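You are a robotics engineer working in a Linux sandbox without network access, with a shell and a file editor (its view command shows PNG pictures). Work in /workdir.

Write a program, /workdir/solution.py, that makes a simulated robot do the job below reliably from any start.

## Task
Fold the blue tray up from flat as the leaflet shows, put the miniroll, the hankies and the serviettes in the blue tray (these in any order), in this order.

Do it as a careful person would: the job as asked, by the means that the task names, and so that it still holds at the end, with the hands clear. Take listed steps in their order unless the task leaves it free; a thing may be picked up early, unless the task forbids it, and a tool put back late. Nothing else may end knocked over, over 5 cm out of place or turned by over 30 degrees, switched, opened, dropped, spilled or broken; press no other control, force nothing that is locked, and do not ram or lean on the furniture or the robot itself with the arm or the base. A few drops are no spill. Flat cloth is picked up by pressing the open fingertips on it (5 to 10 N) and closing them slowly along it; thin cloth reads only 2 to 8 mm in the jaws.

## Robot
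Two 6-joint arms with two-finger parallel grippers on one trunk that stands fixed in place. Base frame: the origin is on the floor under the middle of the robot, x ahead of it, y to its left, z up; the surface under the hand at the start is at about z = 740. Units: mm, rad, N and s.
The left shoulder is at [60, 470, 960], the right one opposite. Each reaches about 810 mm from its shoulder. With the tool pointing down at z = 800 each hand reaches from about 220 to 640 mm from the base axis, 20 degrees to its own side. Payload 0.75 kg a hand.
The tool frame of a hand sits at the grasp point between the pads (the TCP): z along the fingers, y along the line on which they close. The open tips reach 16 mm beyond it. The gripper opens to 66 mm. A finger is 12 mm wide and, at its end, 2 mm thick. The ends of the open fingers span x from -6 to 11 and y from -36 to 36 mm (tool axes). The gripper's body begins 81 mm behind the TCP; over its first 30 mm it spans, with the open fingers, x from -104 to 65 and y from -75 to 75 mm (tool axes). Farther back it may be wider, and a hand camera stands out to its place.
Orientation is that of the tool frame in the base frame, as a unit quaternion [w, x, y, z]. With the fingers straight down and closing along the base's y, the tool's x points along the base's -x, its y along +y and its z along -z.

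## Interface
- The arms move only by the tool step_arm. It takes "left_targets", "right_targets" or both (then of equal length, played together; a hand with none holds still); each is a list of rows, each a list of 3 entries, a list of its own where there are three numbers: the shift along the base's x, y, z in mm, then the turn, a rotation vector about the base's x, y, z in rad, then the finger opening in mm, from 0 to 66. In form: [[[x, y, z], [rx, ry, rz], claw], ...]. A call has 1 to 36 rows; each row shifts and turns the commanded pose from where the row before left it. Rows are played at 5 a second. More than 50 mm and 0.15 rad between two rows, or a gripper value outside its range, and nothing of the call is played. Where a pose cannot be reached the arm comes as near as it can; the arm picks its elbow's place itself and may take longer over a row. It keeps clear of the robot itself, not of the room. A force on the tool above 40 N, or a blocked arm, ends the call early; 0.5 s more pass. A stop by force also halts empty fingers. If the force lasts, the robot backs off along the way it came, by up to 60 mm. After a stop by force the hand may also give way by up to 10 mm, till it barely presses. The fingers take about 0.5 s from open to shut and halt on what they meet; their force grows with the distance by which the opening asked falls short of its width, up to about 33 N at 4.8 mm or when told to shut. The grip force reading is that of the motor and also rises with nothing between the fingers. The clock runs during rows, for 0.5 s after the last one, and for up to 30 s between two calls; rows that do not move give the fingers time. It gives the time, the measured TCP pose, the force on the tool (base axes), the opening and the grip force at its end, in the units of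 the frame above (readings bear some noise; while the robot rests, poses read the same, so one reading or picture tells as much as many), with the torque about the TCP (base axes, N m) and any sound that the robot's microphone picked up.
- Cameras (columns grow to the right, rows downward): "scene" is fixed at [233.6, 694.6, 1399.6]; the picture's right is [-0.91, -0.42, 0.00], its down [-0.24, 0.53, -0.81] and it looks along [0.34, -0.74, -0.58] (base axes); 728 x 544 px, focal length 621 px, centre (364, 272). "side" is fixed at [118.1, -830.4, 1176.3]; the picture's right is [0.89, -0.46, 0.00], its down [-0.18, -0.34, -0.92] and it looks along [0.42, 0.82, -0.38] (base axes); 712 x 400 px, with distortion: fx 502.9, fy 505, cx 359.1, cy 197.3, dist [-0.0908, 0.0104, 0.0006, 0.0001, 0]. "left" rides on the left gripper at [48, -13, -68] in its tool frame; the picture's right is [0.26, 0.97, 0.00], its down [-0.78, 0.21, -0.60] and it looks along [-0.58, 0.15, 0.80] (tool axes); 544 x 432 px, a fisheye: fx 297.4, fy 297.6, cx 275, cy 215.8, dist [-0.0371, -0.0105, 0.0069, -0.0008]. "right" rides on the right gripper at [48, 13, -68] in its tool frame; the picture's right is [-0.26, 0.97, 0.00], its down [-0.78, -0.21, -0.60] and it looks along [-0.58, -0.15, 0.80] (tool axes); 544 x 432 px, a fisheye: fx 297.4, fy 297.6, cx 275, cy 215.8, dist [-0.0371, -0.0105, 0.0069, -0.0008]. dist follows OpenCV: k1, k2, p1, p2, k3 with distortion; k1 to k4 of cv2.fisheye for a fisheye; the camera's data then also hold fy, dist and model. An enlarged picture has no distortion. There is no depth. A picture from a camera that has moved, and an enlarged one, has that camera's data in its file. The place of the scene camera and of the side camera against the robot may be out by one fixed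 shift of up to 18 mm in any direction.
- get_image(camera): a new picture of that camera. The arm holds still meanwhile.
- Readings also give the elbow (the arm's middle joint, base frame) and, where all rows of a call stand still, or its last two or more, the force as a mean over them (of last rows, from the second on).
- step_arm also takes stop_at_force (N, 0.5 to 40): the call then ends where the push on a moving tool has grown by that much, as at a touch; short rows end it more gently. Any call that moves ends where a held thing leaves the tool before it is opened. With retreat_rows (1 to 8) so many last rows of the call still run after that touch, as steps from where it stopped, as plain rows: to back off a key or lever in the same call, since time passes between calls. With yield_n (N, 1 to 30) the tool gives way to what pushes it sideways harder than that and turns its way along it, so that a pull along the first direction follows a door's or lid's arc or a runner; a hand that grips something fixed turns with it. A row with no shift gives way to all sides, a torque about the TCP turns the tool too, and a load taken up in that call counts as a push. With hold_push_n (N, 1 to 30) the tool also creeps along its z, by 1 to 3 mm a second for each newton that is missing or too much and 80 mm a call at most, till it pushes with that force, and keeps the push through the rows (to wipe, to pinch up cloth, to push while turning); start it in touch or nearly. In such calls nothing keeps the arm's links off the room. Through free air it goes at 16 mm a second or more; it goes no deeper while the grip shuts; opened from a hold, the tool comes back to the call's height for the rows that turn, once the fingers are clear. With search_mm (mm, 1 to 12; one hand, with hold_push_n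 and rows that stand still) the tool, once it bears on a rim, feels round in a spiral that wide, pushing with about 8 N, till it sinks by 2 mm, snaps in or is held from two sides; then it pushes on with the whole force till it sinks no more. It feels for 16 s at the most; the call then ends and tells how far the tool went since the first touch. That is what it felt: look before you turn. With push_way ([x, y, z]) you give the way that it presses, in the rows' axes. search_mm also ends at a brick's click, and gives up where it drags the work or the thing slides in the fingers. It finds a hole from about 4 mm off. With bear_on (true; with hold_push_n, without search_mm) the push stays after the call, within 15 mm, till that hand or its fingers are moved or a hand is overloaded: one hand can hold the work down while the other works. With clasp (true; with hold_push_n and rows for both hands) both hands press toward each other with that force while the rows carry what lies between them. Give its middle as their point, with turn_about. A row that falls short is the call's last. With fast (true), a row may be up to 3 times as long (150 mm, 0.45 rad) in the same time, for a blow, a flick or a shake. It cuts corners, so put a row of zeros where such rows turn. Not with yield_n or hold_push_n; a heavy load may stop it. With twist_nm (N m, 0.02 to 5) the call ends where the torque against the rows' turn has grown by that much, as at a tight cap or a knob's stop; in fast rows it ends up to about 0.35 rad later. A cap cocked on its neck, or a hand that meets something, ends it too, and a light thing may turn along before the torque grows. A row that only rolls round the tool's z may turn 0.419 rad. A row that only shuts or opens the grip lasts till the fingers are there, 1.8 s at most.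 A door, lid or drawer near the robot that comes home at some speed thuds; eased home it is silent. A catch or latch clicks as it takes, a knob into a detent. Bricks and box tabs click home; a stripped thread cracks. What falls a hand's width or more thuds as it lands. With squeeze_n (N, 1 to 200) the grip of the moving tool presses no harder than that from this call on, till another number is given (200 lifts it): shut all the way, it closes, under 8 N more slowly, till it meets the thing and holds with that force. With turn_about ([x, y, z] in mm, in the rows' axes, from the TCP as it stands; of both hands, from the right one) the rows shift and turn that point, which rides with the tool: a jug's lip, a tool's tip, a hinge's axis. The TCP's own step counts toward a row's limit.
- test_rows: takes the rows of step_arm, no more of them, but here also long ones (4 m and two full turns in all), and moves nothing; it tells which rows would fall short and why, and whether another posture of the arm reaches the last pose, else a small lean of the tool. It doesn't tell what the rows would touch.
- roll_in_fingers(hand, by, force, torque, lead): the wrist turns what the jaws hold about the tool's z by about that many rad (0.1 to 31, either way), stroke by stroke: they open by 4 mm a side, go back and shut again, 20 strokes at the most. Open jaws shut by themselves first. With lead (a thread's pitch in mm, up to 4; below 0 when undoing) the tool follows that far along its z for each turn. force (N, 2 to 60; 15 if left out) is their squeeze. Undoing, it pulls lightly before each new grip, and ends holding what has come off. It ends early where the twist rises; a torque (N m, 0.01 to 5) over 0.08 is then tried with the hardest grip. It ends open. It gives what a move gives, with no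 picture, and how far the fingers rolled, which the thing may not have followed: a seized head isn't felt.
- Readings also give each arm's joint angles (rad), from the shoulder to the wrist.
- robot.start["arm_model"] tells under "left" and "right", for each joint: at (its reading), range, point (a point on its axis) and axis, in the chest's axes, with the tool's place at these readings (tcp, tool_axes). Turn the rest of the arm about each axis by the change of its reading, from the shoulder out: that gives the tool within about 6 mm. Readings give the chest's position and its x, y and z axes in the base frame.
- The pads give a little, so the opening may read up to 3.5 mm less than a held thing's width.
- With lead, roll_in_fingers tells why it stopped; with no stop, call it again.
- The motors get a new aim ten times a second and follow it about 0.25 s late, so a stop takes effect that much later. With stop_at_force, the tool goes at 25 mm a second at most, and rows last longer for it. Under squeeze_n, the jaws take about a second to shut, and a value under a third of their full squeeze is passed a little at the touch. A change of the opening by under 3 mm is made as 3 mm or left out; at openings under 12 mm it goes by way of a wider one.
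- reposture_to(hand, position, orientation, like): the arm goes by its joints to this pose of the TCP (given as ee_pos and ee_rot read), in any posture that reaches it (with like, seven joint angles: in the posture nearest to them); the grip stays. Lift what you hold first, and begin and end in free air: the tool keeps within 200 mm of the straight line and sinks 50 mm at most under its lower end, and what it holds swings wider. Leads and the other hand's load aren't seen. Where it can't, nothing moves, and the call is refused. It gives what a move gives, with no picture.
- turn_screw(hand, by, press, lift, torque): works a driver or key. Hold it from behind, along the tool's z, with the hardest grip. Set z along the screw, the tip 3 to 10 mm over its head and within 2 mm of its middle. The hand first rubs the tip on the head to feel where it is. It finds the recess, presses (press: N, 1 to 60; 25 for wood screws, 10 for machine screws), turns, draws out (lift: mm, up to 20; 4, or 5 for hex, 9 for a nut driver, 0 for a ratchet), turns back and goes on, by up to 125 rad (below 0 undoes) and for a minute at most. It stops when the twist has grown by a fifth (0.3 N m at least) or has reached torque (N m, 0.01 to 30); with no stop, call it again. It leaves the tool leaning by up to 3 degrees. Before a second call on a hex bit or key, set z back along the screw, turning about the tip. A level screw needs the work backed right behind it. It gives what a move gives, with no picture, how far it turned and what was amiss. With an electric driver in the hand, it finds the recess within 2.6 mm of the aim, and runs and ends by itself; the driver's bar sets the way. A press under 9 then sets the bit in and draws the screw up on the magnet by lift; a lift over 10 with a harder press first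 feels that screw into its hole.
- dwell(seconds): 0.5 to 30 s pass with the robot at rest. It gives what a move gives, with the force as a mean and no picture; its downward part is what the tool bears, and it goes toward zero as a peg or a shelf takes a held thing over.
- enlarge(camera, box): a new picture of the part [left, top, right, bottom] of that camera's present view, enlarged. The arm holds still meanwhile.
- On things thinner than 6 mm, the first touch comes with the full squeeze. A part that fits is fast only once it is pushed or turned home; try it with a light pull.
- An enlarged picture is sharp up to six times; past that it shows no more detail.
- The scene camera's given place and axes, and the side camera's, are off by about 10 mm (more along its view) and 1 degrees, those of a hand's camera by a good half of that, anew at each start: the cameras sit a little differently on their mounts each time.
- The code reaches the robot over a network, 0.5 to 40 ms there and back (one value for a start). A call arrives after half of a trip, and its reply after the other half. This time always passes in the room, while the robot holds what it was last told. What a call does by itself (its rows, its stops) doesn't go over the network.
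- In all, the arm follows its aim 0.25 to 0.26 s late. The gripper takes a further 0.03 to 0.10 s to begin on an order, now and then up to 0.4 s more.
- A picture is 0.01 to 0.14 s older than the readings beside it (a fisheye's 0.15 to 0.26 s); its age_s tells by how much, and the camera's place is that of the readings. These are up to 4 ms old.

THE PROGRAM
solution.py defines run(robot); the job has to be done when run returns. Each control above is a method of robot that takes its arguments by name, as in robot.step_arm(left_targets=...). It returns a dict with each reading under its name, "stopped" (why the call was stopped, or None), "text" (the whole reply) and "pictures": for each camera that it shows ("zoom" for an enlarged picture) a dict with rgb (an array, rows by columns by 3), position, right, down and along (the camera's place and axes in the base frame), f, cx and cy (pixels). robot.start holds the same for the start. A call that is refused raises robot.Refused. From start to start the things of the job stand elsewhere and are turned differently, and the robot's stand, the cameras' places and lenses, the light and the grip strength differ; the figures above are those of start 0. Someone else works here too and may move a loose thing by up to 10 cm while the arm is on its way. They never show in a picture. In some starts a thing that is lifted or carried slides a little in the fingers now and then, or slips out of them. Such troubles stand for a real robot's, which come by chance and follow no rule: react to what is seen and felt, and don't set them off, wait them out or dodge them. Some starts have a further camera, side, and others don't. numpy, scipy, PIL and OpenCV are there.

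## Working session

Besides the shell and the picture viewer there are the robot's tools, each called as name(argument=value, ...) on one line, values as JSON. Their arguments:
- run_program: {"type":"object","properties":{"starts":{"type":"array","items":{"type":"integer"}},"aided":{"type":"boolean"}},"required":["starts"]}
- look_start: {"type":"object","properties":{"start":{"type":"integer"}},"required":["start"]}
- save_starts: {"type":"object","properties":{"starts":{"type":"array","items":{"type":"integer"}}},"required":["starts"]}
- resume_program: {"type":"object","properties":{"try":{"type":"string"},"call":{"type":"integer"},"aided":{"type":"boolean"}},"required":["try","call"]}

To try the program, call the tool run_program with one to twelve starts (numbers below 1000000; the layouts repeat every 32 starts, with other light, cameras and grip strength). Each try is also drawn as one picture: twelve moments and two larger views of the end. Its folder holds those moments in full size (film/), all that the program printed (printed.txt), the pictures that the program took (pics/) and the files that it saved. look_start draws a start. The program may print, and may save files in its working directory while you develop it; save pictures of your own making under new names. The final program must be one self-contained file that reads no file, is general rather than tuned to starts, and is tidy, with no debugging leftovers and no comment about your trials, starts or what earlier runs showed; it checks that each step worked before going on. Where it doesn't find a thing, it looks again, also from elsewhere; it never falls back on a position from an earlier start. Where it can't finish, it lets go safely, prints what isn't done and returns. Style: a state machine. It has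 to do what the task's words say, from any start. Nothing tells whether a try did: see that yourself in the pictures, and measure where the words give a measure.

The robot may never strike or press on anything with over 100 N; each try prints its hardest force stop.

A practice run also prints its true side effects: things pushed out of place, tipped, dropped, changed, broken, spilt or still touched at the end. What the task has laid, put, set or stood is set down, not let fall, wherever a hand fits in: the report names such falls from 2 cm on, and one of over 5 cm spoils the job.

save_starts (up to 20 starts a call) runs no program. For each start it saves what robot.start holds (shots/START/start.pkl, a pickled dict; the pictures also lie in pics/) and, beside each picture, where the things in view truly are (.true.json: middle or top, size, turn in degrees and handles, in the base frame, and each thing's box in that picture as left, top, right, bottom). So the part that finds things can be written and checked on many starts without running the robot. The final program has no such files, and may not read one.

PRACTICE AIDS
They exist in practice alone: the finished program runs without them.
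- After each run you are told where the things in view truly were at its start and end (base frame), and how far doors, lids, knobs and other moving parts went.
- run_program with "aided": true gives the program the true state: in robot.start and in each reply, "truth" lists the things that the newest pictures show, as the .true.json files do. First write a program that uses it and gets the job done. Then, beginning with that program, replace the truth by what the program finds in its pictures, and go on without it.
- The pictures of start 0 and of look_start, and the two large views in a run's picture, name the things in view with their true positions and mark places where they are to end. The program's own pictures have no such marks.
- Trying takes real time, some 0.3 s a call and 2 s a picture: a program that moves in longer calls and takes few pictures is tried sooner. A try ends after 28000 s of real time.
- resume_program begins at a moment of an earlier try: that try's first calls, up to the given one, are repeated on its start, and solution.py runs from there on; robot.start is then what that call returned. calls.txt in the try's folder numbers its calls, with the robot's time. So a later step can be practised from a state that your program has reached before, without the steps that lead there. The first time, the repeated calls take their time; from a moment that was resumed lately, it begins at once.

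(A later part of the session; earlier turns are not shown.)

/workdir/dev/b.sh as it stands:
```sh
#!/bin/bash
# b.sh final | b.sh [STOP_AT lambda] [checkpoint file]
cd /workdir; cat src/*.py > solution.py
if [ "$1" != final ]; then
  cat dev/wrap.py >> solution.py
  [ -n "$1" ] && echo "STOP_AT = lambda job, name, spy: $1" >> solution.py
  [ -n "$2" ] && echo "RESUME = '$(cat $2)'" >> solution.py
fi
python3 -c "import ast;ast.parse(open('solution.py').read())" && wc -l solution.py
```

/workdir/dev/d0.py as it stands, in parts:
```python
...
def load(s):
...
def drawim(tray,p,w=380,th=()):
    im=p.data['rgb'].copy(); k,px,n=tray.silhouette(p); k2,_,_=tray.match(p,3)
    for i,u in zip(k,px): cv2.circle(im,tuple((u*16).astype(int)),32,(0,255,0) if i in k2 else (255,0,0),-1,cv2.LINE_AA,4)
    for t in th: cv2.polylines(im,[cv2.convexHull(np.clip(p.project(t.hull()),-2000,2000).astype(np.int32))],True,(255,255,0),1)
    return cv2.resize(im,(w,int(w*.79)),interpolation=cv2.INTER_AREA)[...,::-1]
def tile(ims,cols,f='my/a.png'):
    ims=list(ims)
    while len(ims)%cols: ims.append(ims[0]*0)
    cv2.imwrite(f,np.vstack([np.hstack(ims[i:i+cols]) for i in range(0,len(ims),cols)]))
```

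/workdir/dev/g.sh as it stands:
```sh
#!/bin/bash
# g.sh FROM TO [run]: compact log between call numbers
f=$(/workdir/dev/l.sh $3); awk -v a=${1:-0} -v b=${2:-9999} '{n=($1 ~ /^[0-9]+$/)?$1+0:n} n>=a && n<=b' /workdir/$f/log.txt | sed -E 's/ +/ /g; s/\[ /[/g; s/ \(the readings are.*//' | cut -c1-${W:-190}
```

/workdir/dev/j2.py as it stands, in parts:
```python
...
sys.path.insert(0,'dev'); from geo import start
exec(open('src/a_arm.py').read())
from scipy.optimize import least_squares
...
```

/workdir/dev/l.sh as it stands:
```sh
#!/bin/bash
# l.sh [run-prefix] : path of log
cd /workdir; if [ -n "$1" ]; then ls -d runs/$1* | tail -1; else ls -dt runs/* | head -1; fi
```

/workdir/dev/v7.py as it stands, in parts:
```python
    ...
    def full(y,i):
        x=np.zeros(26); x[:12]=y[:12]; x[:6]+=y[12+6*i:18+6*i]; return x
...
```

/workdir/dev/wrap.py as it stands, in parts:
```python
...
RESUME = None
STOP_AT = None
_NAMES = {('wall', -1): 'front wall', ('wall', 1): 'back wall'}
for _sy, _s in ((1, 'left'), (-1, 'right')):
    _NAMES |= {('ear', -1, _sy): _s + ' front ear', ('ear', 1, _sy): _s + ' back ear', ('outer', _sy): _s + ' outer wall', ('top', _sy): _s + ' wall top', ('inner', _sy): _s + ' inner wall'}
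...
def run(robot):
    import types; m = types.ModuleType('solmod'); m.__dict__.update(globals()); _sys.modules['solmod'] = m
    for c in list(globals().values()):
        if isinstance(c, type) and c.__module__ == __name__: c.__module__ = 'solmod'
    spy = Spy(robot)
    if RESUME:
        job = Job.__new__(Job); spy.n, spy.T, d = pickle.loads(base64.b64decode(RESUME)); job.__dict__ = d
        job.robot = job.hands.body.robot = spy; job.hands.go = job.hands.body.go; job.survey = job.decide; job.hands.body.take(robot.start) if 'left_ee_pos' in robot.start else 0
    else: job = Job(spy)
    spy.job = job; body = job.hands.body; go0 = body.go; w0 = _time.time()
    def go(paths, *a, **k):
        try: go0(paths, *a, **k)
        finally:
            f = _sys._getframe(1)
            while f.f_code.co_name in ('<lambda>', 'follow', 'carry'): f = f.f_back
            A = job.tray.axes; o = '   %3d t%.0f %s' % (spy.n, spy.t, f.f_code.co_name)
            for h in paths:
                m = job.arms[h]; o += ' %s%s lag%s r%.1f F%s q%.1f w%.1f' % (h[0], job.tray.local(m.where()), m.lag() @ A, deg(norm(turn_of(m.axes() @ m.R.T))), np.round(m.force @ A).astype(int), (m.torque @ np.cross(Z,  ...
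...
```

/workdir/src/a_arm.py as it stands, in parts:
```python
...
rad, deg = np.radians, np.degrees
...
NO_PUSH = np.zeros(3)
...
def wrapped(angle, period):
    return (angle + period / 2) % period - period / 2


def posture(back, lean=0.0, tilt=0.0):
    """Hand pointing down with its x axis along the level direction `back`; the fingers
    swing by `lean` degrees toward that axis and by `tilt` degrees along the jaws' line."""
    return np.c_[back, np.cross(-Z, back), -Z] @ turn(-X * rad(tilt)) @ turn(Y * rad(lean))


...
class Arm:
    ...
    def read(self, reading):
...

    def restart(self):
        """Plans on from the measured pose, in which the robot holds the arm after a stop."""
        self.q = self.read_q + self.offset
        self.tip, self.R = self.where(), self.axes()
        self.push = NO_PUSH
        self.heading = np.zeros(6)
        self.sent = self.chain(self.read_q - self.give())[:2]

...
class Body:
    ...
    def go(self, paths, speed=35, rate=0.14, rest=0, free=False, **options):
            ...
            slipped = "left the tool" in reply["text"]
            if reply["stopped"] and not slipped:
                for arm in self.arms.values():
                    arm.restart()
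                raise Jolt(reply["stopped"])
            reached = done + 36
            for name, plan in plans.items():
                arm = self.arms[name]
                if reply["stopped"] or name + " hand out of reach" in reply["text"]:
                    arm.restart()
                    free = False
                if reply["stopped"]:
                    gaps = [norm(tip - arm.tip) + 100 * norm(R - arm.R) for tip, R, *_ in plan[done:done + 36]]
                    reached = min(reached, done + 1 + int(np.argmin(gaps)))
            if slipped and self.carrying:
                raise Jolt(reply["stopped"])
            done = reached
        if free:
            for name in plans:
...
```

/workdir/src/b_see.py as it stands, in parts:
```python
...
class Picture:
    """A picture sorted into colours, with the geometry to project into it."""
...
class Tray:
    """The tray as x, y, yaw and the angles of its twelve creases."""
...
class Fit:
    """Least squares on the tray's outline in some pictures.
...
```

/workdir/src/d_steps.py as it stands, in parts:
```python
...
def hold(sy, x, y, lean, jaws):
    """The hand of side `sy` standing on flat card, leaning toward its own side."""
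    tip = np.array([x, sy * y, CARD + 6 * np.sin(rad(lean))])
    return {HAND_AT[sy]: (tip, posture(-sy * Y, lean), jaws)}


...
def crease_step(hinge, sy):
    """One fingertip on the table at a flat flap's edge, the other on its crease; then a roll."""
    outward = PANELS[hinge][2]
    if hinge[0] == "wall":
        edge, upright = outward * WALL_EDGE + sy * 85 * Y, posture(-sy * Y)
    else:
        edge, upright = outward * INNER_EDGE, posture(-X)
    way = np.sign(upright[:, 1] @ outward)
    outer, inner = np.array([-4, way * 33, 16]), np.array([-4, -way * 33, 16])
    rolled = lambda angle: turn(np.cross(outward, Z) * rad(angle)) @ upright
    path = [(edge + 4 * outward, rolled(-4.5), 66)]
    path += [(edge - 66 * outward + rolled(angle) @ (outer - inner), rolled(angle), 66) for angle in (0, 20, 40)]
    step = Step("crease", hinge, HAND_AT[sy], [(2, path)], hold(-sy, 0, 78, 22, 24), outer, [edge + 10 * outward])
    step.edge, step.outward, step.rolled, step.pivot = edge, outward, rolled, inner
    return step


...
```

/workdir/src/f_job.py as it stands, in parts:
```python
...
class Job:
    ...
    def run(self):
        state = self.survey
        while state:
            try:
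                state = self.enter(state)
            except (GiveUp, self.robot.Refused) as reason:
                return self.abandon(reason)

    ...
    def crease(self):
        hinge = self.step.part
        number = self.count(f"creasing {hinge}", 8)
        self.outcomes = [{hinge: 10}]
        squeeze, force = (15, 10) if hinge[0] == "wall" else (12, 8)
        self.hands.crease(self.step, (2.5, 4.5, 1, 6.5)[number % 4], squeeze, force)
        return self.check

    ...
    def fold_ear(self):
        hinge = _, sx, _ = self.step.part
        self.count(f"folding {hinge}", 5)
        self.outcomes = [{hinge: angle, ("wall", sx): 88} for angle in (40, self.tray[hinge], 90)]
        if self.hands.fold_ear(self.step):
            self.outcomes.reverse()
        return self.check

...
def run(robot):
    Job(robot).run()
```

```bash
cd /workdir; dev/g.sh | grep -v "STATE decide\|STATE check\|rise" | sed 's/ liw=1[56] riw=15//; s/ | h\[.*//' | head -130
```

```text
93 t96 w1 STATE approach ('drag', None, None) 
 95 t103 travel r[2.7 -139.8 138.1] lag[2.7 0.2 3.1] r0.6 F[7 6 -2] q0.2 w0.0 l[2.9 138.5 138.5] lag[2.9 -1.5 3.5] r0.5 F[-4 3 1] q0.2 w0.0
 SEE tray [431.7 -39.2 -2.6] err [-1.3 -0.2 0.4] fw=15/14 liw=16/15 riw=15/14 agree [(63, 0), (37, 0), (39, 0)]
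 99 t104 press r[2.3 -140.5 32.2] lag[2.3 -0.5 2.1] r0.2 F[2 1 2] q0.2 w0.0 l[-2.4 139.7 31.9] lag[-2.4 -0.3 1.9] r0.3 F[2 0 3] q0.2 w0.0
 100 t107 press r[0.1 -140.2 3.3] lag[0.1 -0.2 4.2] r0.3 F[-5 -3 25] q0.1 w0.0 p6 l[-2.4 140.5 1.5] lag[-2.4 0.5 2.5] r0.5 F[-6 5 27] q0.2 w0.0 p6
100 t107 w17 STATE drag [410.0 -60.0 -10.0] 
 101 t109 drag r[-39.2 -162.8 3.5] lag[-0.5 -2.3 4.4] r0.7 F[10 4 13] q0.1 w0.0 p8 l[2.2 117.3 2.1] lag[4.9 0.2 3.1] r1.2 F[-7 11 15] q0.1 w0.0 p6
 SEE tray [415.7 -60.3 -10.7] err [-1.3 -0.3 0.3] fw=15/14 liw=16/15 riw=15/14 agree [(57, 0), (36, 0), (36, 0)]
105 t111 w29 STATE approach ('crease', ('wall', 1), 'right') 
 106 t114 travel l[-2.4 76.5 135.6] lag[-2.4 -1.5 0.6] r0.4 F[-9 7 1] q0.2 w24.1 r[100.8 -81.6 134.3] lag[-0.8 -0.6 -0.7] r0.2 F[-10 -9 -1] q0.2 w65.5
 SEE tray [415.5 -60.6 -10.8] err [-1.5 -0.6 0.2] fw=15/14 liw=16/15 riw=15/14 agree [(57, 0), (46, 0), (46, 0)]
 110 t115 press l[-0.9 76.1 31.4] lag[-0.9 -1.9 0.4] r0.3 F[1 -1 3] q0.2 w24.1
 111 t117 press l[1.2 78.1 2.3] lag[1.2 0.1 2.3] r0.3 F[-2 2 22] q0.3 w23.8 p8
 112 t119 descend r[136.2 -84.6 26.8] lag[1.7 0.4 1.8] r0.2 F[1 2 3] q0.2 w65.5
 113 t120 descend r[134.4 -85.0 7.1] lag[-0.1 -0.0 -0.9] r0.1 F[-2 -2 2] q0.2 w65.5
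113 t120 w40 STATE crease 
 114 t121 crease r[132.1 -86.7 2.1] lag[-0.9 -1.7 -2.9] r0.4 F[4 3 1] q-0.1 w65.5 fw=15
 115 t122 crease r[99.5 -85.3 2.6] lag[-0.6 -0.3 2.0] r0.5 F[-3 -3 24] q0.5 w64.4 p10 fw=15
 116 t123 crease r[99.0 -85.5 2.2] lag[-1.1 -0.5 1.6] r0.6 F[7 8 10] q0.2 w65.2 p10 fw=15
 117 t124 crease r[99.0 -85.4 1.9] lag[-1.1 -0.4 1.3] r0.5 F[6 5 12] q0.2 w65.2 p10 fw=15
 118 t125 crease r[99.0 -85.4 1.9] lag[-1.1 -0.4 1.3] r0.3 F[6 6 12] q0.2 w65.2 p10 fw=15
 119 t126 crease r[98.9 -85.5 1.8] lag[-1.2 -0.5 1.2] r0.4 F[7 6 12] q-0.5 w65.2 p10 fw=15
 120 t131 crease r[100.6 -86.2 2.0] lag[0.5 -1.2 1.4] r0.5 F[6 5 10] q-0.4 w57.2 p10 fw=15 liw=16 riw=14
 121 t132 crease r[67.7 -86.1 3.0] lag[0.6 -1.1 1.2] r0.5 F[10 7 10] q-0.6 w57.2 p10 fw=15 liw=16 riw=14
 122 t134 crease r[67.3 -86.1 3.4] lag[0.2 -1.1 1.6] r1.3 F[10 8 10] q-0.6 w57.2 p10 fw=15 bw=21 liw=16 riw=14
 !! right hand out of reach, approached as far as the arm can: row 3 (row 3: joint 6 at its end (1 is at the shoulder); short by 3.0 mm and 0.07 rad)
 123 t135 crease r[62.0 -85.9 -1.2] lag[0.0 0.0 0.0] r0.0 F[9 6 7] q-0.2 w43.2 fw=15 bw=2 liw=16 riw=14
 124 t137 crease r[68.4 -87.0 3.3] lag[6.3 -1.1 4.5] r0.8 F[2 -1 3] q0.1 w65.5 fw=15 bw=4 liw=16 riw=14
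 125 t139 crease r[47.0 -90.0 43.7] lag[-15.0 -4.1 -15.1] r2.2 F[-8 -8 1] q0.1 w65.9 fw=15 bw=4 liw=16 riw=14
 SEE tray [414.9 -60.5 -11.3] err [-1.1 0.5 -0.3] fw=15/15 bw=4/5 liw=16/15 riw=14/14 agree [(69, 0), (3, 0), (40, 0)]
129 t140 w79 STATE approach ('crease', ('wall', 1), 'right') 
 130 t142 travel r[85.6 -83.8 119.3] lag[-16.0 -2.8 -15.7] r2.1 F[-8 -10 0] q0.2 w65.9
 131 t143 descend r[127.8 -85.6 18.8] lag[-6.7 -0.6 -6.2] r1.4 F[2 2 2] q0.2 w65.9
 132 t144 descend r[128.2 -86.9 3.5] lag[-6.3 -1.9 -4.5] r0.9 F[-6 -7 5] q0.2 w65.9
132 t144 w84 STATE crease 
 133 t145 crease r[135.6 -83.2 3.1] lag[0.6 1.8 -1.9] r0.2 F[-8 -8 1] q0.1 w65.9 fw=15 bw=4 liw=16 riw=14
 134 t147 crease r[104.9 -82.6 2.6] lag[2.8 2.4 2.0] r0.8 F[-4 -3 23] q0.6 w65.2 p10 fw=15 bw=4 liw=16 riw=14
 135 t147 crease r[104.3 -82.8 2.2] lag[2.2 2.2 1.6] r0.6 F[9 9 8] q0.2 w65.9 p10 fw=15 bw=4 liw=16 riw=14
 136 t148 crease r[104.3 -82.9 1.9] lag[2.2 2.1 1.3] r0.5 F[8 9 10] q0.2 w65.9 p10 fw=15 bw=4 liw=16 riw=14
 137 t149 crease r[103.9 -83.0 2.0] lag[1.8 2.0 1.4] r0.4 F[10 10 10] q-0.6 w65.5 p10 fw=15 bw=4 liw=16 riw=14
 138 t154 crease r[102.4 -83.4 2.4] lag[0.3 1.6 1.8] r0.5 F[1 3 11] q-0.5 w54.4 p10 fw=15 bw=4 liw=16 riw=14
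 139 t155 crease r[69.5 -83.6 3.7] lag[0.3 1.4 1.5] r0.4 F[9 7 11] q-0.6 w54.4 p10 fw=15 bw=4 liw=16 riw=14
 140 t157 crease r[68.3 -83.4 4.1] lag[-0.8 1.6 1.9] r1.0 F[7 4 12] q-0.6 w54.4 p10 fw=15 bw=25 liw=16 riw=14
 !! right hand out of reach, approached as far as the arm can: row 3 (row 3: joint 6 at its end (1 is at the shoulder); short by 4.0 mm and 0.07 rad)
 141 t158 crease r[68.4 -83.5 4.6] lag[0.0 0.0 0.0] r0.0 F[8 7 12] q-0.5 w54.4 fw=15 bw=33 liw=16 riw=14
 142 t159 crease r[66.8 -84.6 2.9] lag[-1.6 -1.1 -1.7] r1.5 F[7 6 9] q-0.0 w64.4 fw=15 bw=10 liw=16 riw=14
 143 t161 crease r[53.5 -91.9 42.2] lag[-14.9 -8.4 -22.3] r2.7 F[-7 -8 1] q0.1 w65.9 fw=15 bw=10 liw=16 riw=14
 SEE tray [407.3 -61.5 -15.3] err [-1.7 0.5 -0.3] fw=15/15 bw=10/11 liw=16/15 riw=14/14 agree [(69, 0), (3, 0), (38, 0)]
147 t162 w115 STATE approach ('wall', ('wall', 1), 'right') 
 149 t166 travel l[-27.7 60.2 134.5] lag[0.3 0.2 -0.5] r0.3 F[-10 8 0] q0.2 w24.1 r[88.6 -75.9 114.5] lag[-16.2 -7.9 -20.5] r2.6 F[9 8 -2] q0.2 w65.9
 SEE tray [408.2 -61.9 -15.2] err [-0.8 1.1 -0.2] fw=15/15 bw=10/11 liw=16/15 riw=14/14 agree [(64, 1), (43, 0), (45, 0)]
 153 t168 press l[-26.6 61.5 31.1] lag[1.4 1.5 0.8] r0.3 F[0 -1 2] q0.2 w24.1
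 154 t170 press l[-26.5 60.8 2.0] lag[1.5 0.8 2.8] r0.4 F[-7 5 23] q0.2 w23.8 p8
 155 t172 descend r[131.0 -70.1 16.7] lag[-6.3 -2.1 -10.3] r1.3 F[1 2 2] q0.2 w65.9
 156 t173 descend r[133.0 -70.3 5.4] lag[-4.3 -2.3 -4.6] r0.9 F[-1 0 2] q0.2 w65.9
156 t173 w127 STATE raise_wall 
 157 t174 raise_wall r[134.8 -69.8 2.0] lag[-2.5 -1.8 0.0] r0.5 F[-4 -3 7] q0.2 w65.5 fw=15 bw=10 liw=16 riw=14
 158 t178 raise_wall r[104.5 -75.2 37.0] lag[5.2 -7.2 -3.5] r2.1 F[12 7 -5] q0.3 w65.9 p2 fw=15 bw=46 liw=16 riw=14
 159 t181 raise_wall r[28.7 -70.0 35.4] lag[-3.9 -2.0 -2.9] r1.2 F[5 1 6] q0.2 w65.9 p5 fw=15 bw=136 lbe=-2 liw=16 rbe=-2 riw=14
 160 t182 raise_wall r[25.0 -69.6 29.7] lag[0.5 -1.6 -2.5] r1.1 F[6 1 18] q0.6 w65.9 p8 fw=15 bw=144 lbe=-19 liw=16 rbe=-19 riw=14
 162 t192 raise_wall r[82.8 -68.8 53.8] lag[-1.3 -0.8 -1.9] r0.5 F[-5 -6 2] q0.2 w65.9 fw=15 bw=90 lbe=-23 liw=16 rbe=-23 riw=14
 SEE tray [403.9 -64.5 -17.6] err [-1.1 0.5 -0.6] fw=15/14 bw=89/87 lbe=-23/-22 liw=16/15 rbe=-23/-23 riw=14/14 agree [(69, 1), (6, 0), (44, 15)]
166 t194 w156 STATE approach ('wall', ('wall', -1), 'left') 
 168 t198 travel r[26.5 -58.5 132.4] lag[-1.5 1.5 -2.6] r0.2 F[5 8 -2] q0.2 w23.8 l[-102.6 67.3 132.9] lag[1.4 -0.7 -2.1] r0.3 F[9 -7 -2] q0.3 w65.5
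 SEE tray [405.6 -66.1 -17.3] err [-1.4 -0.1 -0.3] fw=15/14 bw=89/88 lbe=-23/-23 liw=16/15 rbe=-23/-23 riw=14/14 agree [(83, 0), (44, 0), (39, 0)]
 172 t200 press r[28.5 -61.9 30.2] lag[0.5 -1.9 -0.0] r0.3 F[0 1 2] q0.2 w23.8
 173 t202 press r[29.0 -62.1 3.1] lag[1.0 -2.1 3.9] r0.4 F[-6 -10 27] q0.1 w23.4 p8
 174 t203 descend l[-136.1 69.0 29.4] lag[0.4 1.0 0.6] r0.3 F[1 -1 3] q0.2 w65.5
 175 t204 descend l[-136.3 69.5 12.3] lag[0.2 1.5 0.5] r0.3 F[0 0 4] q0.2 w65.5
175 t204 w169 STATE raise_wall 
 176 t205 raise_wall l[-137.6 68.7 3.4] lag[-1.1 0.7 -0.4] r0.2 F[-1 1 3] q0.2 w65.5 fw=15 bw=89 lbe=-23 liw=16 rbe=-22 riw=14
 177 t209 raise_wall l[-100.5 68.8 41.2] lag[-1.2 0.8 0.7] r1.3 F[-13 8 3] q0.2 w65.9 p2 fw=55 bw=89 lbe=-23 liw=16 rbe=-22 riw=14
 178 t212 raise_wall l[-28.7 69.4 36.9] lag[3.9 1.4 -1.4] r1.3 F[-14 6 7] q0.3 w65.9 p5 fw=136 bw=89 lfe=-2 lbe=-22 liw=16 rfe=-2 rbe=-22 riw=14
 179 t214 raise_wall l[-22.5 69.6 29.8] lag[2.1 1.6 -2.5] r1.4 F[-3 0 15] q0.9 w65.9 p8 fw=146 bw=89 lfe=-26 lbe=-22 liw=16 rfe=-26 rbe=-22 riw=14
 181 t224 raise_wall l[-83.8 68.0 56.4] lag[0.3 0.0 0.8] r0.3 F[11 -7 -3] q0.2 w65.5 fw=88 bw=89 lfe=-18 lbe=-22 liw=16 rfe=-18 rbe=-22 riw=14
 SEE tray [407.4 -64.8 -18.2] err [-1.6 0.2 -0.2] fw=88/90 bw=89/87 lfe=-18/-20 lbe=-22/-23 liw=16/15 rfe=-18/-17 rbe=-22/-23 riw=14/14 agree [(86, 3), (37, 5), (3, 0)]
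185 t226 w205 STATE approach ('ear', ('ear', -1, 1), 'left') 
 187 t230 travel r[0.4 -41.0 133.7] lag[0.4 1.0 -1.3] r0.2 F[5 9 -2] q0.2 w56.2 l[-78.2 138.8 136.0] lag[0.4 -0.0 1.0] r0.3 F[11 -5 -2] q0.1 w44.6
 SEE tray [408.0 -63.8 -18.1] err [-2.0 1.2 -0.1] fw=88/90 bw=89/87 lfe=-18/-19 lbe=-22/-23 liw=16/15 rfe=-18/-18 rbe=-22/-23 riw=14/14 agree [(101, 2), (27, 5), (49, 1)]
 191 t232 press r[1.5 -42.8 32.0] lag[1.5 -0.8 0.9] r0.3 F[0 2 2] q0.2 w56.2
 192 t234 press r[0.9 -40.6 3.7] lag[0.9 1.4 3.6] r0.7 F[1 -2 22] q0.1 w56.2 p8
 193 t235 descend l[-79.2 139.5 74.0] lag[-0.6 0.7 1.5] r0.4 F[2 -1 2] q0.2 w44.6
 194 t236 descend l[-79.0 139.4 55.5] lag[-0.4 0.5 0.0] r0.3 F[1 -1 3] q0.2 w44.6
194 t236 w218 STATE fold_ear 
 195 t237 fold_ear l[-79.2 139.6 46.4] lag[-0.6 0.7 -1.1] r0.2 F[2 -2 2] q0.2 w44.6 fw=88 bw=89 lfe=-18 lbe=-22 liw=16 rfe=-18 rbe=-22 riw=14
 196 t238 fold_ear l[-75.2 140.1 46.1] lag[-0.4 -0.1 -1.2] r0.3 F[-6 4 1] q0.2 w2.2 fw=88 bw=89 lfe=-12 lbe=-22 liw=16 rfe=-18 rbe=-22 riw=14
 197 t243 fold_ear l[-55.9 70.2 47.1] lag[2.7 0.1 -0.5] r3.8 F[13 -11 -5] q0.7 w2.5 fw=86 bw=89 lfe=158 lbe=-22 liw=16 rfe=-18 rbe=-22 riw=14
 199 t252 fold_ear l[-29.4 104.9 82.7] lag[2.6 -0.1 -0.3] r0.2 F[1 0 -6] q0.2 w23.8 fw=88 bw=89 lfe=92 lbe=-22 liw=16 rfe=-18 rbe=-22 riw=14
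 SEE tray [408.4 -63.1 -17.9] err [-1.6 0.9 0.1] fw=88/100 bw=89/87 lfe=92/90 lbe=-22/-23 low=0/2 liw=16/15 rfe=-18/-18 rbe=-22/-23 riw=14/14 agree [(83, 0), (51, 5), (2, 0)]
 204 t255 open_hands l[-28.4 103.3 139.6] lag[3.4 -0.9 4.6] r0.6 F[14 -9 -2] q0.2 w33.8 r[2.5 -41.2 3.9] lag[2.8 1.7 3.8] r0.8 F[0 -4 10] q0.4 w65.9
```

```bash
cd /workdir; cat dev/d0.py | cut -c1-250; ls runs/051*/
```

```text
import pickle,sys,time,glob,json
sys.path.insert(0,'dev'); from geo import start,truth; from v1 import true_tray
exec(''.join(open(f).read() for f in sorted(glob.glob('src/*.py'))))
np.set_printoptions(precision=1,suppress=True,linewidth=220,floatmode='fixed',sign=' ')
FLAT=np.r_[40,40,.2,np.full(12,1e-4)]
def load(s):
    log,pics,T=pickle.load(open(f'runs/047_start{s}/cal.pkl','rb')); S=start(s)
    arms={h:Arm(h,S) for h in SIDE}; cams={h:Camera(arms[h]) for h in SIDE}; cams['scene']=Camera(); P=[]
    A=lambda c:(lambda u,_,v:u@v)(*np.linalg.svd(np.c_[c['right'],c['down'],c['along']]))
    for h,c,_ in pics:
        if h in arms:
            a=arms[h]; p0,R0=Arm(h,S).read_pose; m=R0.T@(S['pictures'][h]['position']-p0); M=R0.T@A(S['pictures'][h]); R=A(c)@M.T
            a.read_q=a.solve(c['position']-R@m,R)
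        P.append(Picture(c,cams[h]))
    return arms,cams,P
def load0(s):
    S=start(s); arms={h:Arm(h,S) for h in SIDE}; cams={h:Camera(arms[h]) for h in SIDE}; cams['scene']=Camera()
    return arms,cams,[Picture(S['pictures'][c],cams[c]) for c in ('scene','left','right')]
def things(): return [Thing('hankies','green',(105,50,26)),Thing('serviettes','orange',(100,52,36)),Thing('miniroll','purple',(52,52,98),True)]
def paintim(p,w=375):
    im=p.data['rgb'].copy(); m=im//3; m[p.wood]=(110,80,30); m[p.blue]=(0,0,200)
    for n,c in (('orange',(255,120,0)),('green',(0,255,0)),('purple',(255,0,255))): m[p.paint[n]]=c
    return np.vstack([cv2.resize(x,(w,int(w*.78)),interpolation=cv2.INTER_AREA) for x in (im,m)])[...,::-1]
def drawim(tray,p,w=380,th=()):
    im=p.data['rgb'].copy(); k,px,n=tray.silhouette(p); k2,_,_=tray.match(p,3)
    for i,u in zip(k,px): cv2.circle(im,tuple((u*16).astype(int)),32,(0,255,0) if i in k2 else (255,0,0),-1,cv2.LINE_AA,4)
    for t in th: cv2.polylines(im,[cv2.convexHull(np.clip(p.project(t.hull()),-2000,2000).astype(np.int32))],True,(255,255,0),1)
    return cv2.resize(im,(w,int(w*.79)),interpolation=cv2.INTER_AREA)[...,::-1]
def tile(ims,cols,f='my/a.png'):
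    ims=list(ims)
    while len(ims)%cols: ims.append(ims[0]*0)
    cv2.imwrite(f,np.vstack([np.hstack(ims[i:i+cols]) for i in range(0,len(ims),cols)]))
calls.txt
ck_093.txt
ck_105.txt
ck_129.txt
ck_147.txt
ck_166.txt
ck_185.txt
ck_203.txt
film
film.png
log.txt
look_098.pkl
look_105.pkl
look_109.pkl
look_129.pkl
look_147.pkl
look_152.pkl
look_166.pkl
look_171.pkl
look_185.pkl
look_190.pkl
look_203.pkl
moves.pkl
pics
printed.txt
solution.py
```

```bash
cd /workdir; cat >> dev/d0.py <<'E'
import types
_m=types.ModuleType('solmod'); _m.__dict__.update(globals()); sys.modules['solmod']=_m
NAMES = {('wall', -1): 'front wall', ('wall', 1): 'back wall'}
for _sy, _s in ((1, 'left'), (-1, 'right')):
    NAMES |= {('ear', -1, _sy): _s + ' front ear', ('ear', 1, _sy): _s + ' back ear', ('outer', _sy): _s + ' outer wall', ('top', _sy): _s + ' wall top', ('inner', _sy): _s + ' inner wall'}
def looked(run,n=None):
    f=glob.glob(f'runs/{run}*/look_{n:03d}.pkl')[0] if n is not None else run
    before,a,k,after,T,P,th=pickle.load(open(f,'rb')); pics=[]
    for d,c,q in P:
        if c.arm: c.arm.read_q=q
        pics.append(Picture(d,c))
    tr=Tray(); tr.state=after.copy(); tt=Tray(); t=T.get('blue tray')
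    if t:
        tt.state[:3]=*t['centre'][:2],rad(wrapped(t['yaw']+90,180))
        for h,nm in NAMES.items(): tt[h]=T.get('blue tray '+nm,{}).get('now',0)
    return types.SimpleNamespace(before=before,a=a,k=k,tray=tr,true=tt,T=T,pics=pics,th=th)
E
cat > dev/t8.py <<'E'
exec(open('dev/d0.py').read())
L=looked(sys.argv[1],int(sys.argv[2])); print(deg(L.tray.state[3:]),deg(L.true.state[3:]),L.a,sep='\n')
Fit(L.tray,L.tray.state.copy(),np.full(15,1e-4),L.pics).run((6,3))
tile([drawim(L.tray,p,620) for p in L.pics],3)
E
python3 dev/t8.py 051 203
```

```text
[100.4 -18.0  90.0  87.0 -23.2 -23.4   1.0   0.3  13.9   1.6   0.3  14.9]
[ 88.5 -17.8  91.5  88.7 -22.5 -22.5   0.0   0.6  14.4   0.0   0.8  15.7]
([{('ear', -1, 1): 90, ('wall', -1): 88}, {('ear', -1, 1): -18.940980661017186, ('wall', -1): 88}, {('ear', -1, 1): 40, ('wall', -1): 88}],)
```

View /workdir/my/a.png

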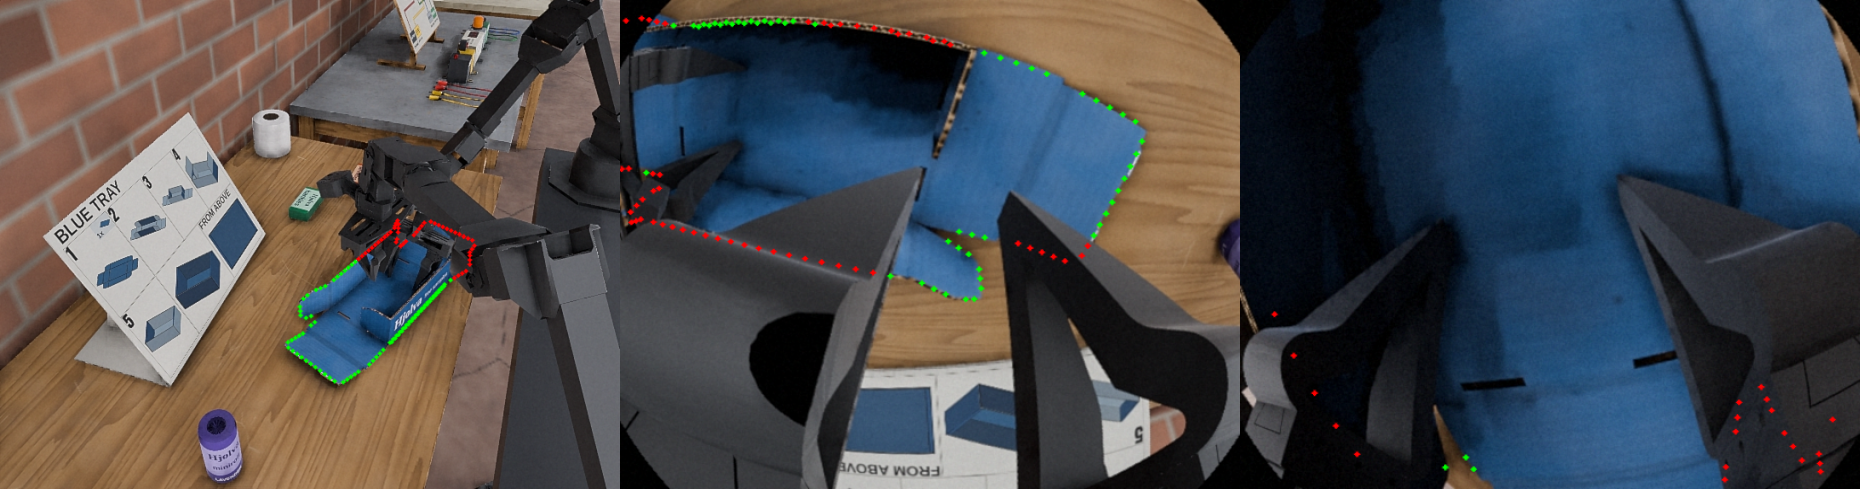

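```bash
cd /workdir; python3 - <<'E'
s=open('src/d_steps.py').read()
s=s.replace("rolled(angle), 66) for angle in (0, 20, 40)]","rolled(angle), 66)\n             for angle in range(0, 41, 10)]")
open('src/d_steps.py','w').write(s)
s=open('src/f_job.py').read()
s=s.replace("(15, 10) if hinge[0] == \"wall\" else (12, 8)","(14, 12) if hinge[0] == \"wall\" else (12, 10)")
s=s.replace("""        hinge = _, sx, _ = self.step.part
""","""        hinge = self.step.part
""").replace("""[{hinge: angle, ("wall", sx): 88} for angle""","""[{hinge: angle} for angle""")
open('src/f_job.py','w').write(s)
s=open('src/a_arm.py').read()
s=s.replace('''    def restart(self):
        """Plans on from the measured pose, in which the robot holds the arm after a stop."""
''','''    def restart(self, push=NO_PUSH):
        """Plans on from the measured pose, in which the robot holds the arm after a stop."""
''').replace("""        self.push = NO_PUSH
        self.heading""","""        self.push = push
        self.heading""")
s=s.replace("""                if reply["stopped"] or name + " hand out of reach" in reply["text"]:
                    arm.restart()
""","""                if reply["stopped"] or name + " hand out of reach" in reply["text"]:
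                    arm.restart(NO_PUSH if reply["stopped"] else arm.push)
""")
open('src/a_arm.py','w').write(s)
s=open('dev/wrap.py').read()
s=s.replace("STOP_AT = None\n","STOP_AT = None\nPATCH = ''\n").replace("    spy.job = job; body","    exec(PATCH); spy.job = job; body")
open('dev/wrap.py','w').write(s)
s=open('dev/b.sh').read()
s=s.replace("fi\npython3","  [ -n \"$3\" ] && echo \"PATCH = '''$3'''\" >> solution.py\nfi\npython3")
open('dev/b.sh','w').write(s)
E
(python3 dev/t7.py $(seq 0 15) > my/t7a.txt &  python3 dev/t7.py $(seq 16 31) > my/t7b.txt; wait); cat my/t7[ab].txt | cut -c1-200
```

```text
 0 e256 (423 -44 -2) cr c c D(390 -100 10|10) cr wr wr e e D(360 -10 -5|26) e e e e p 2s
 1 e264 (448 21 4) cl c c D(350 -40 10|3) cr wr D(400 0 0|9) wr e e e e e e p 3s
 2 e216 (348 -112 -23) D(370 80 -15|15) cl cl c c wl wr e e D(370 0 5|26) e e e e p 3s
 3 e272 (440 -101 24) cr c D(370 -80 15|10) cr c wr wr e e D(370 0 -5|26) e e e e p 2s
 4 e256 (435 -88 5) cr c D(390 100 -10|35) cl c wl wl e e D(370 0 5|26) e e e e p 2s
 5 e248 (430 58 -2) cl c D(370 80 -15|10) cl c wl wr e e D(370 0 5|26) e e e e p 2s
 6 e352 (489 -37 0) c D(420 130 -5|9) cl c PARK-min D(470 120 -20|9) cl D(430 60 5|19) wr wl e e e D(420 -20 0|13) e e e D(450 -50 0|19) p 6s
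 7 e304 (463 1 -21) c D(450 90 -15|32) cl c D(390 100 -10|10) cl wl wl e e D(400 -20 0|27) e e e e p 4s
 8 e248 (427 23 10) cl c c D(370 90 -15|12) cl wl wr e e D(350 20 5|24) e e e e p 2s
 9 e256 (405 -64 5) cr c c D(390 -100 10|10) cr wr wr e e D(360 -10 -5|26) e e e e p 2s
10 e256 (424 -53 25) cr c c D(380 -90 10|9) cr wr wr e e D(360 -10 -5|19) e e e e p 2s
11 e216 (376 -129 6) cr c D(370 -80 15|10) cr c wr wr e e D(330 -30 -5|27) e e e e p 2s
12 e214 (429 22 -13) cl c c D(390 100 -10|10) cl wl wl e e D(330 20 10|29) e e e e p 2s
13 e256 (490 -69 -3) cr c D(370 -80 15|10) cr c wr wr e e D(360 -20 0|12) e e e e p 2s
14 e208 (344 -46 -15) c c D(390 -80 5|9) cr cr wr wr e e D(360 -10 -5|19) e e e e p 2s
15 e216 (446 -57 33) D(370 80 -15|14) cl cl c c wl wr e e D(340 10 10|31) e e e e p 2s
[36, 1]
16 e264 (443 -23 21) D(420 30 -5|22) cr c c D(370 90 -15|12) cl wl wr e e D(360 20 5|22) e e e e p 4s
17 e206 (430 -18 -14) c c D(380 -90 15|9) cr cr wr wr e e D(380 0 0|14) e e e e p 2s
18 e280 (486 -103 -15) D(370 -70 10|11) cr c c D(400 -50 20|11) cr wr wl e e e D(390 -20 -5|28) e e e p 4s
19 e184 (419 27 45) D(370 0 25|12) cr c c PARK-min D(380 90 -10|11) cl wl wl e e D(330 30 10|26) e e e e p 5s
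20 e216 (398 -44 14) cr c c D(340 60 -15|12) cl wr D(400 0 0|9) wr e e e e e e p 3s
21 e264 (418 -23 8) cr c c D(390 -100 10|10) cr wr wr e e D(370 -10 -5|25) e e e e p 2s
22 e278 (450 0 -15) c c D(410 150 -15|16) cl cl D(390 -10 5|11) wr wl e e e e e e p 3s
23 e216 (381 -1 10) cr c c D(340 60 -15|12) cl wr D(390 10 5|8) wr e e e e e e p 2s
24 e264 (430 -10 1) cr c c D(380 90 -10|11) cl wl wl e e D(370 0 5|26) e e e e p 2s
25 e264 (414 -19 13) cr c c D(390 -100 10|10) cr wr wr e e D(370 -10 -5|25) e e e e p 2s
26 e216 (397 -52 -22) c D(380 120 -10|30) cl cl c wl wl e e D(370 0 5|26) e e e e p 2s
27 e216 (451 -68 22) cr c D(370 -80 15|10) cr c wr wr e e D(360 -10 -5|26) e e e e p 2s
28 e256 (492 14 3) c D(420 20 -5|25) cr c D(380 90 -10|11) cl wl wl e e D(360 10 5|26) e e e e p 4s
29 e184 (402 -13 -25) c c D(380 20 -20|22) cl D(300 -130 0|6) cr wr D(400 0 0|9) wr e e e e e e p 4s
30 e208 (345 -130 23) D(370 -80 15|30) cr cr c c wr wr e e D(360 -10 -5|26) e e e e p 3s
31 e312 (495 16 11) c D(440 0 0|23) c D(470 80 -5|19) cl D(390 100 -10|10) cl wl wl e e D(400 -10 0|22) e e e e p 5s
[39, 1]
```

```bash
cd /workdir; python3 - <<'E'
s=open('src/d_steps.py').read()
s=s.replace("sy * 85 * Y, posture(-sy * Y)","sy * 85 * Y, posture(hinge[1] * sy * Y)")
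s=s.replace("hold(-sy, 0, 78, 22, 24), outer","hold(-sy, 0, 88, 24, 24), outer")
open('src/d_steps.py','w').write(s)
E
(python3 dev/t7.py $(seq 0 15) > my/t7a.txt &  python3 dev/t7.py $(seq 16 31) > my/t7b.txt; wait); cat my/t7[ab].txt | cut -c1-200
```

```text
 0 e256 (423 -44 -2) cr cr c c wr wr e e e D(390 -10 10|29) e e e p 1s
 1 e264 (448 21 4) cl c c D(390 0 5|3) cl wr wl e e e e e e p 2s
 2 e216 (348 -112 -23) cr D(390 -10 5|22) cr c c wr wl e e e e e e p 2s
 3 e272 (440 -101 24) cr c D(390 -10 -5|25) cr c wl wr e e e e e e p 2s
 4 e256 (435 -88 5) cr c D(390 -10 -5|47) cr c wl wr e e e e e e p 2s
 5 e248 (430 58 -2) cl c D(390 -10 -5|43) cr c wl wr e e e e e e p 2s
 6 e352 (489 -37 0) c D(440 80 10|22) cl c PARK-min D(480 130 -20|14) cl D(430 60 5|19) wr wl e e e D(420 -20 0|13) e e e D(450 -50 0|19) p 5s
 7 e304 (463 1 -21) c D(410 40 -25|8) cl cr c wl wr e e D(400 0 5|32) e e e e p 2s
 8 e248 (427 23 10) cl cl c c wr wl e e e D(340 20 0|39) e e e p 1s
 9 e256 (405 -64 5) cr cr c c wr wr e e D(360 -10 -5|26) e e e e p 1s
10 e256 (424 -53 25) cr c c D(390 -10 -5|13) cr wl wr e e e e e e p 2s
11 e216 (376 -129 6) cr cr c D(380 -30 15|34) c wr wl e e e D(350 -60 -10|27) e e e p 2s
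12 e214 (429 22 -13) cl c c D(390 10 5|13) cl wr wl e e e e e e p 2s
13 e256 (490 -69 -3) cr c D(380 -30 15|30) cl c wr wl e e e D(360 -20 0|9) e e e p 2s
14 e208 (344 -46 -15) cr c c D(390 -10 5|18) cr wr wl e e e e e e p 2s
15 e216 (446 -57 33) D(400 50 5|11) cl cl c c wr wl e e e D(350 10 5|32) e e e p 3s
[24, 1]
16 e264 (443 -23 21) D(390 20 -15|14) cl cr c c wl wr e e e D(400 10 20|23) e e e p 3s
17 e206 (430 -18 -14) cr c c D(390 -10 5|18) cr wr wl e e e e e e p 2s
18 e280 (486 -103 -15) D(380 -50 0|11) cr c c D(400 -50 20|11) cr wr wl e e e D(390 -20 -5|28) e e e p 4s
19 e184 (419 27 45) D(370 0 25|12) cr cl c c wr D(320 0 10|9) wr e e e D(320 -50 -15|3) e D(370 -20 -25|11) e e p 4s
20 e216 (398 -44 14) cr c c D(390 10 5|13) cl wr wl e e e e e e p 1s
21 e264 (418 -23 8) cr c c D(390 -10 -5|13) cr wl wr e e e e e e p 1s
22 e278 (450 0 -15) c c D(400 20 -20|25) cl cr wl wr e e D(390 -10 5|32) e e e e p 3s
23 e216 (381 -1 10) cr cl c c wr wl e e e D(330 10 -10|28) e e e p 1s
24 e264 (430 -10 1) cr c c D(390 -10 -5|13) cr wl wr e e e e e e p 2s
25 e264 (414 -19 13) cr c c D(390 -10 -5|13) cr wl wr e e e e e e p 2s
26 e216 (397 -52 -22) cr c D(390 0 5|22) cr c wr wl e e e e e e p 2s
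27 e216 (451 -68 22) cr c D(390 -10 -5|31) cr c wl wr e e e e e e p 2s
28 e256 (492 14 3) c D(390 20 -15|25) cl cr c wl wr e e e D(360 10 5|23) e e e p 3s
29 e184 (402 -13 -25) cr c c D(390 0 -5|18) cr wl wr e e e e e e p 2s
30 e208 (345 -130 23) D(390 -10 -5|64) cr cr c c wl wr e e e e e e p 2s
31 e312 (495 16 11) c D(410 10 15|27) cl c D(430 50 -20|9) cl wl wr e D(400 0 0|20) e e e e e p 4s
[26, 0]
```

```bash
cd /workdir; dev/b.sh "spy.t>620" runs/051_start128/ck_203.txt "job.tray['wall',-1]=88; job.tray['outer',1]=0"
```

```text
1764 solution.py
```

resume_program(try="051_start128", call=203, aided=true)

```text
start 128: the program ran to its end; ended at 557 s after 207 calls; force stops 1, the hardest at 40 N; side effects: none; picture: runs/052_start128/film.png
truly, at the start (base frame, mm): blue tray middle [428.0, -38.0, 741.0], turned -93.0 degrees; miniroll middle [532.0, 359.0, 789.0], turned -37.0 degrees; blue tray inside top [432.0, -38.0, 743.0], turned -93.0 degrees; hankies middle [681.0, -272.0, 753.0], turned 89.0 degrees; serviettes middle [589.0, -413.0, 758.0], turned 93.0 degrees; blue tray left front ear middle [338.0, 101.0, 741.0], turned to 0.0 degrees (shut 90.0, open 0.0); blue tray right front ear middle [326.0, -168.0, 741.0], turned to 0.0 degrees (shut 90.0, open 0.0); blue tray right wall top middle [421.0, -212.0, 741.0], turned to 0.0 degrees (shut 90.0, open 0.0); blue tray left outer wall middle [434.0, 102.0, 741.0], turned to 0.0 degrees (shut 90.0, open 0.0); blue tray right inner wall middle [419.0, -247.0, 741.0], turned to 0.0 degrees (shut 90.0, open 0.0); blue tray right outer wall middle [422.0, -178.0, 741.0], turned to 0.0 degrees (shut 90.0, open 0.0); blue tray left wall top middle [436.0, 137.0, 741.0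], turned to 0.0 degrees (shut 90.0, open 0.0); blue tray left inner wall middle [438.0, 171.0, 741.0], turned to 0.0 degrees (shut 90.0, open 0.0); blue tray front wall middle [330.0, -33.0, 741.0], turned to 0.0 degrees (shut 90.0, open 0.0); blue tray right back ear middle [519.0, -177.0, 741.0], turned to 0.0 degrees (shut 90.0, open 0.0); blue tray left back ear middle [531.0, 93.0, 741.0], turned to 0.0 degrees (shut 90.0, open 0.0)
truly, at the end (base frame, mm): blue tray middle [409.0, -97.0, 746.0], turned -80.0 degrees; miniroll middle [532.0, 359.0, 789.0], turned -37.0 degrees; blue tray inside top [413.0, -97.0, 747.0], turned -80.0 degrees; hankies middle [681.0, -272.0, 753.0], turned 89.0 degrees; serviettes middle [589.0, -413.0, 758.0], turned 93.0 degrees; blue tray right inner wall middle [444.0, -302.0, 747.0], turned to 16.6 degrees (shut 90.0, open 0.0); blue tray right front ear middle [380.0, -207.0, 787.0], turned to 89.1 degrees (shut 90.0, open 0.0); blue tray right wall top middle [438.0, -269.0, 742.0], turned to 1.3 degrees (shut 90.0, open 0.0); blue tray right outer wall middle [432.0, -235.0, 746.0], turned to -9.2 degrees (shut 90.0, open 0.0); blue tray right back ear middle [469.0, -191.0, 785.0], turned to 91.1 degrees (shut 90.0, open 0.0); blue tray front wall middle [334.0, -109.0, 776.0], turned to 73.4 degrees (shut 90.0, open 0.0)
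truly, parts that move: blue tray left front ear turns from 90 (shut) to 0 (open) degrees: 0 at the start, -37.3 to 157.6 on the way, 57.5 at the end; blue tray right front ear turns from 90 (shut) to 0 (open) degrees: 0 at the start, -37.3 to 153.7 on the way, 89.1 at the end; blue tray right wall top turns from 90 (shut) to 0 (open) degrees: 0 at the start, -1 to 9.2 on the way, 1.3 at the end; blue tray left outer wall turns from 90 (shut) to 0 (open) degrees: 0 at the start, -0.1 to 90.5 on the way, 16.7 at the end; blue tray right inner wall turns from 90 (shut) to 0 (open) degrees: 0 at the start, 0 to 32.8 on the way, 16.6 at the end; blue tray right outer wall turns from 90 (shut) to 0 (open) degrees: 0 at the start, -72.6 to 0.4 on the way, -9.2 at the end; blue tray left wall top turns from 90 (shut) to 0 (open) degrees: 0 at the start, -0.4 to 98.5 on the way, 34.4 at the end; blue tray left inner wall turns from 90 (shut) to 0 (open) degrees: 0 at the start, 0 to 113.6 on the way, 41.9 at the end
Stopped: the tray is not to be made out. Not done: folding the tray, packing the hankies, packing the serviettes, packing the miniroll.
t 556.7 calls 410 pics 57 {'sliding the tray': 2, "creasing ('wall', 1)": 2, 'closing end 1': 4}
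```

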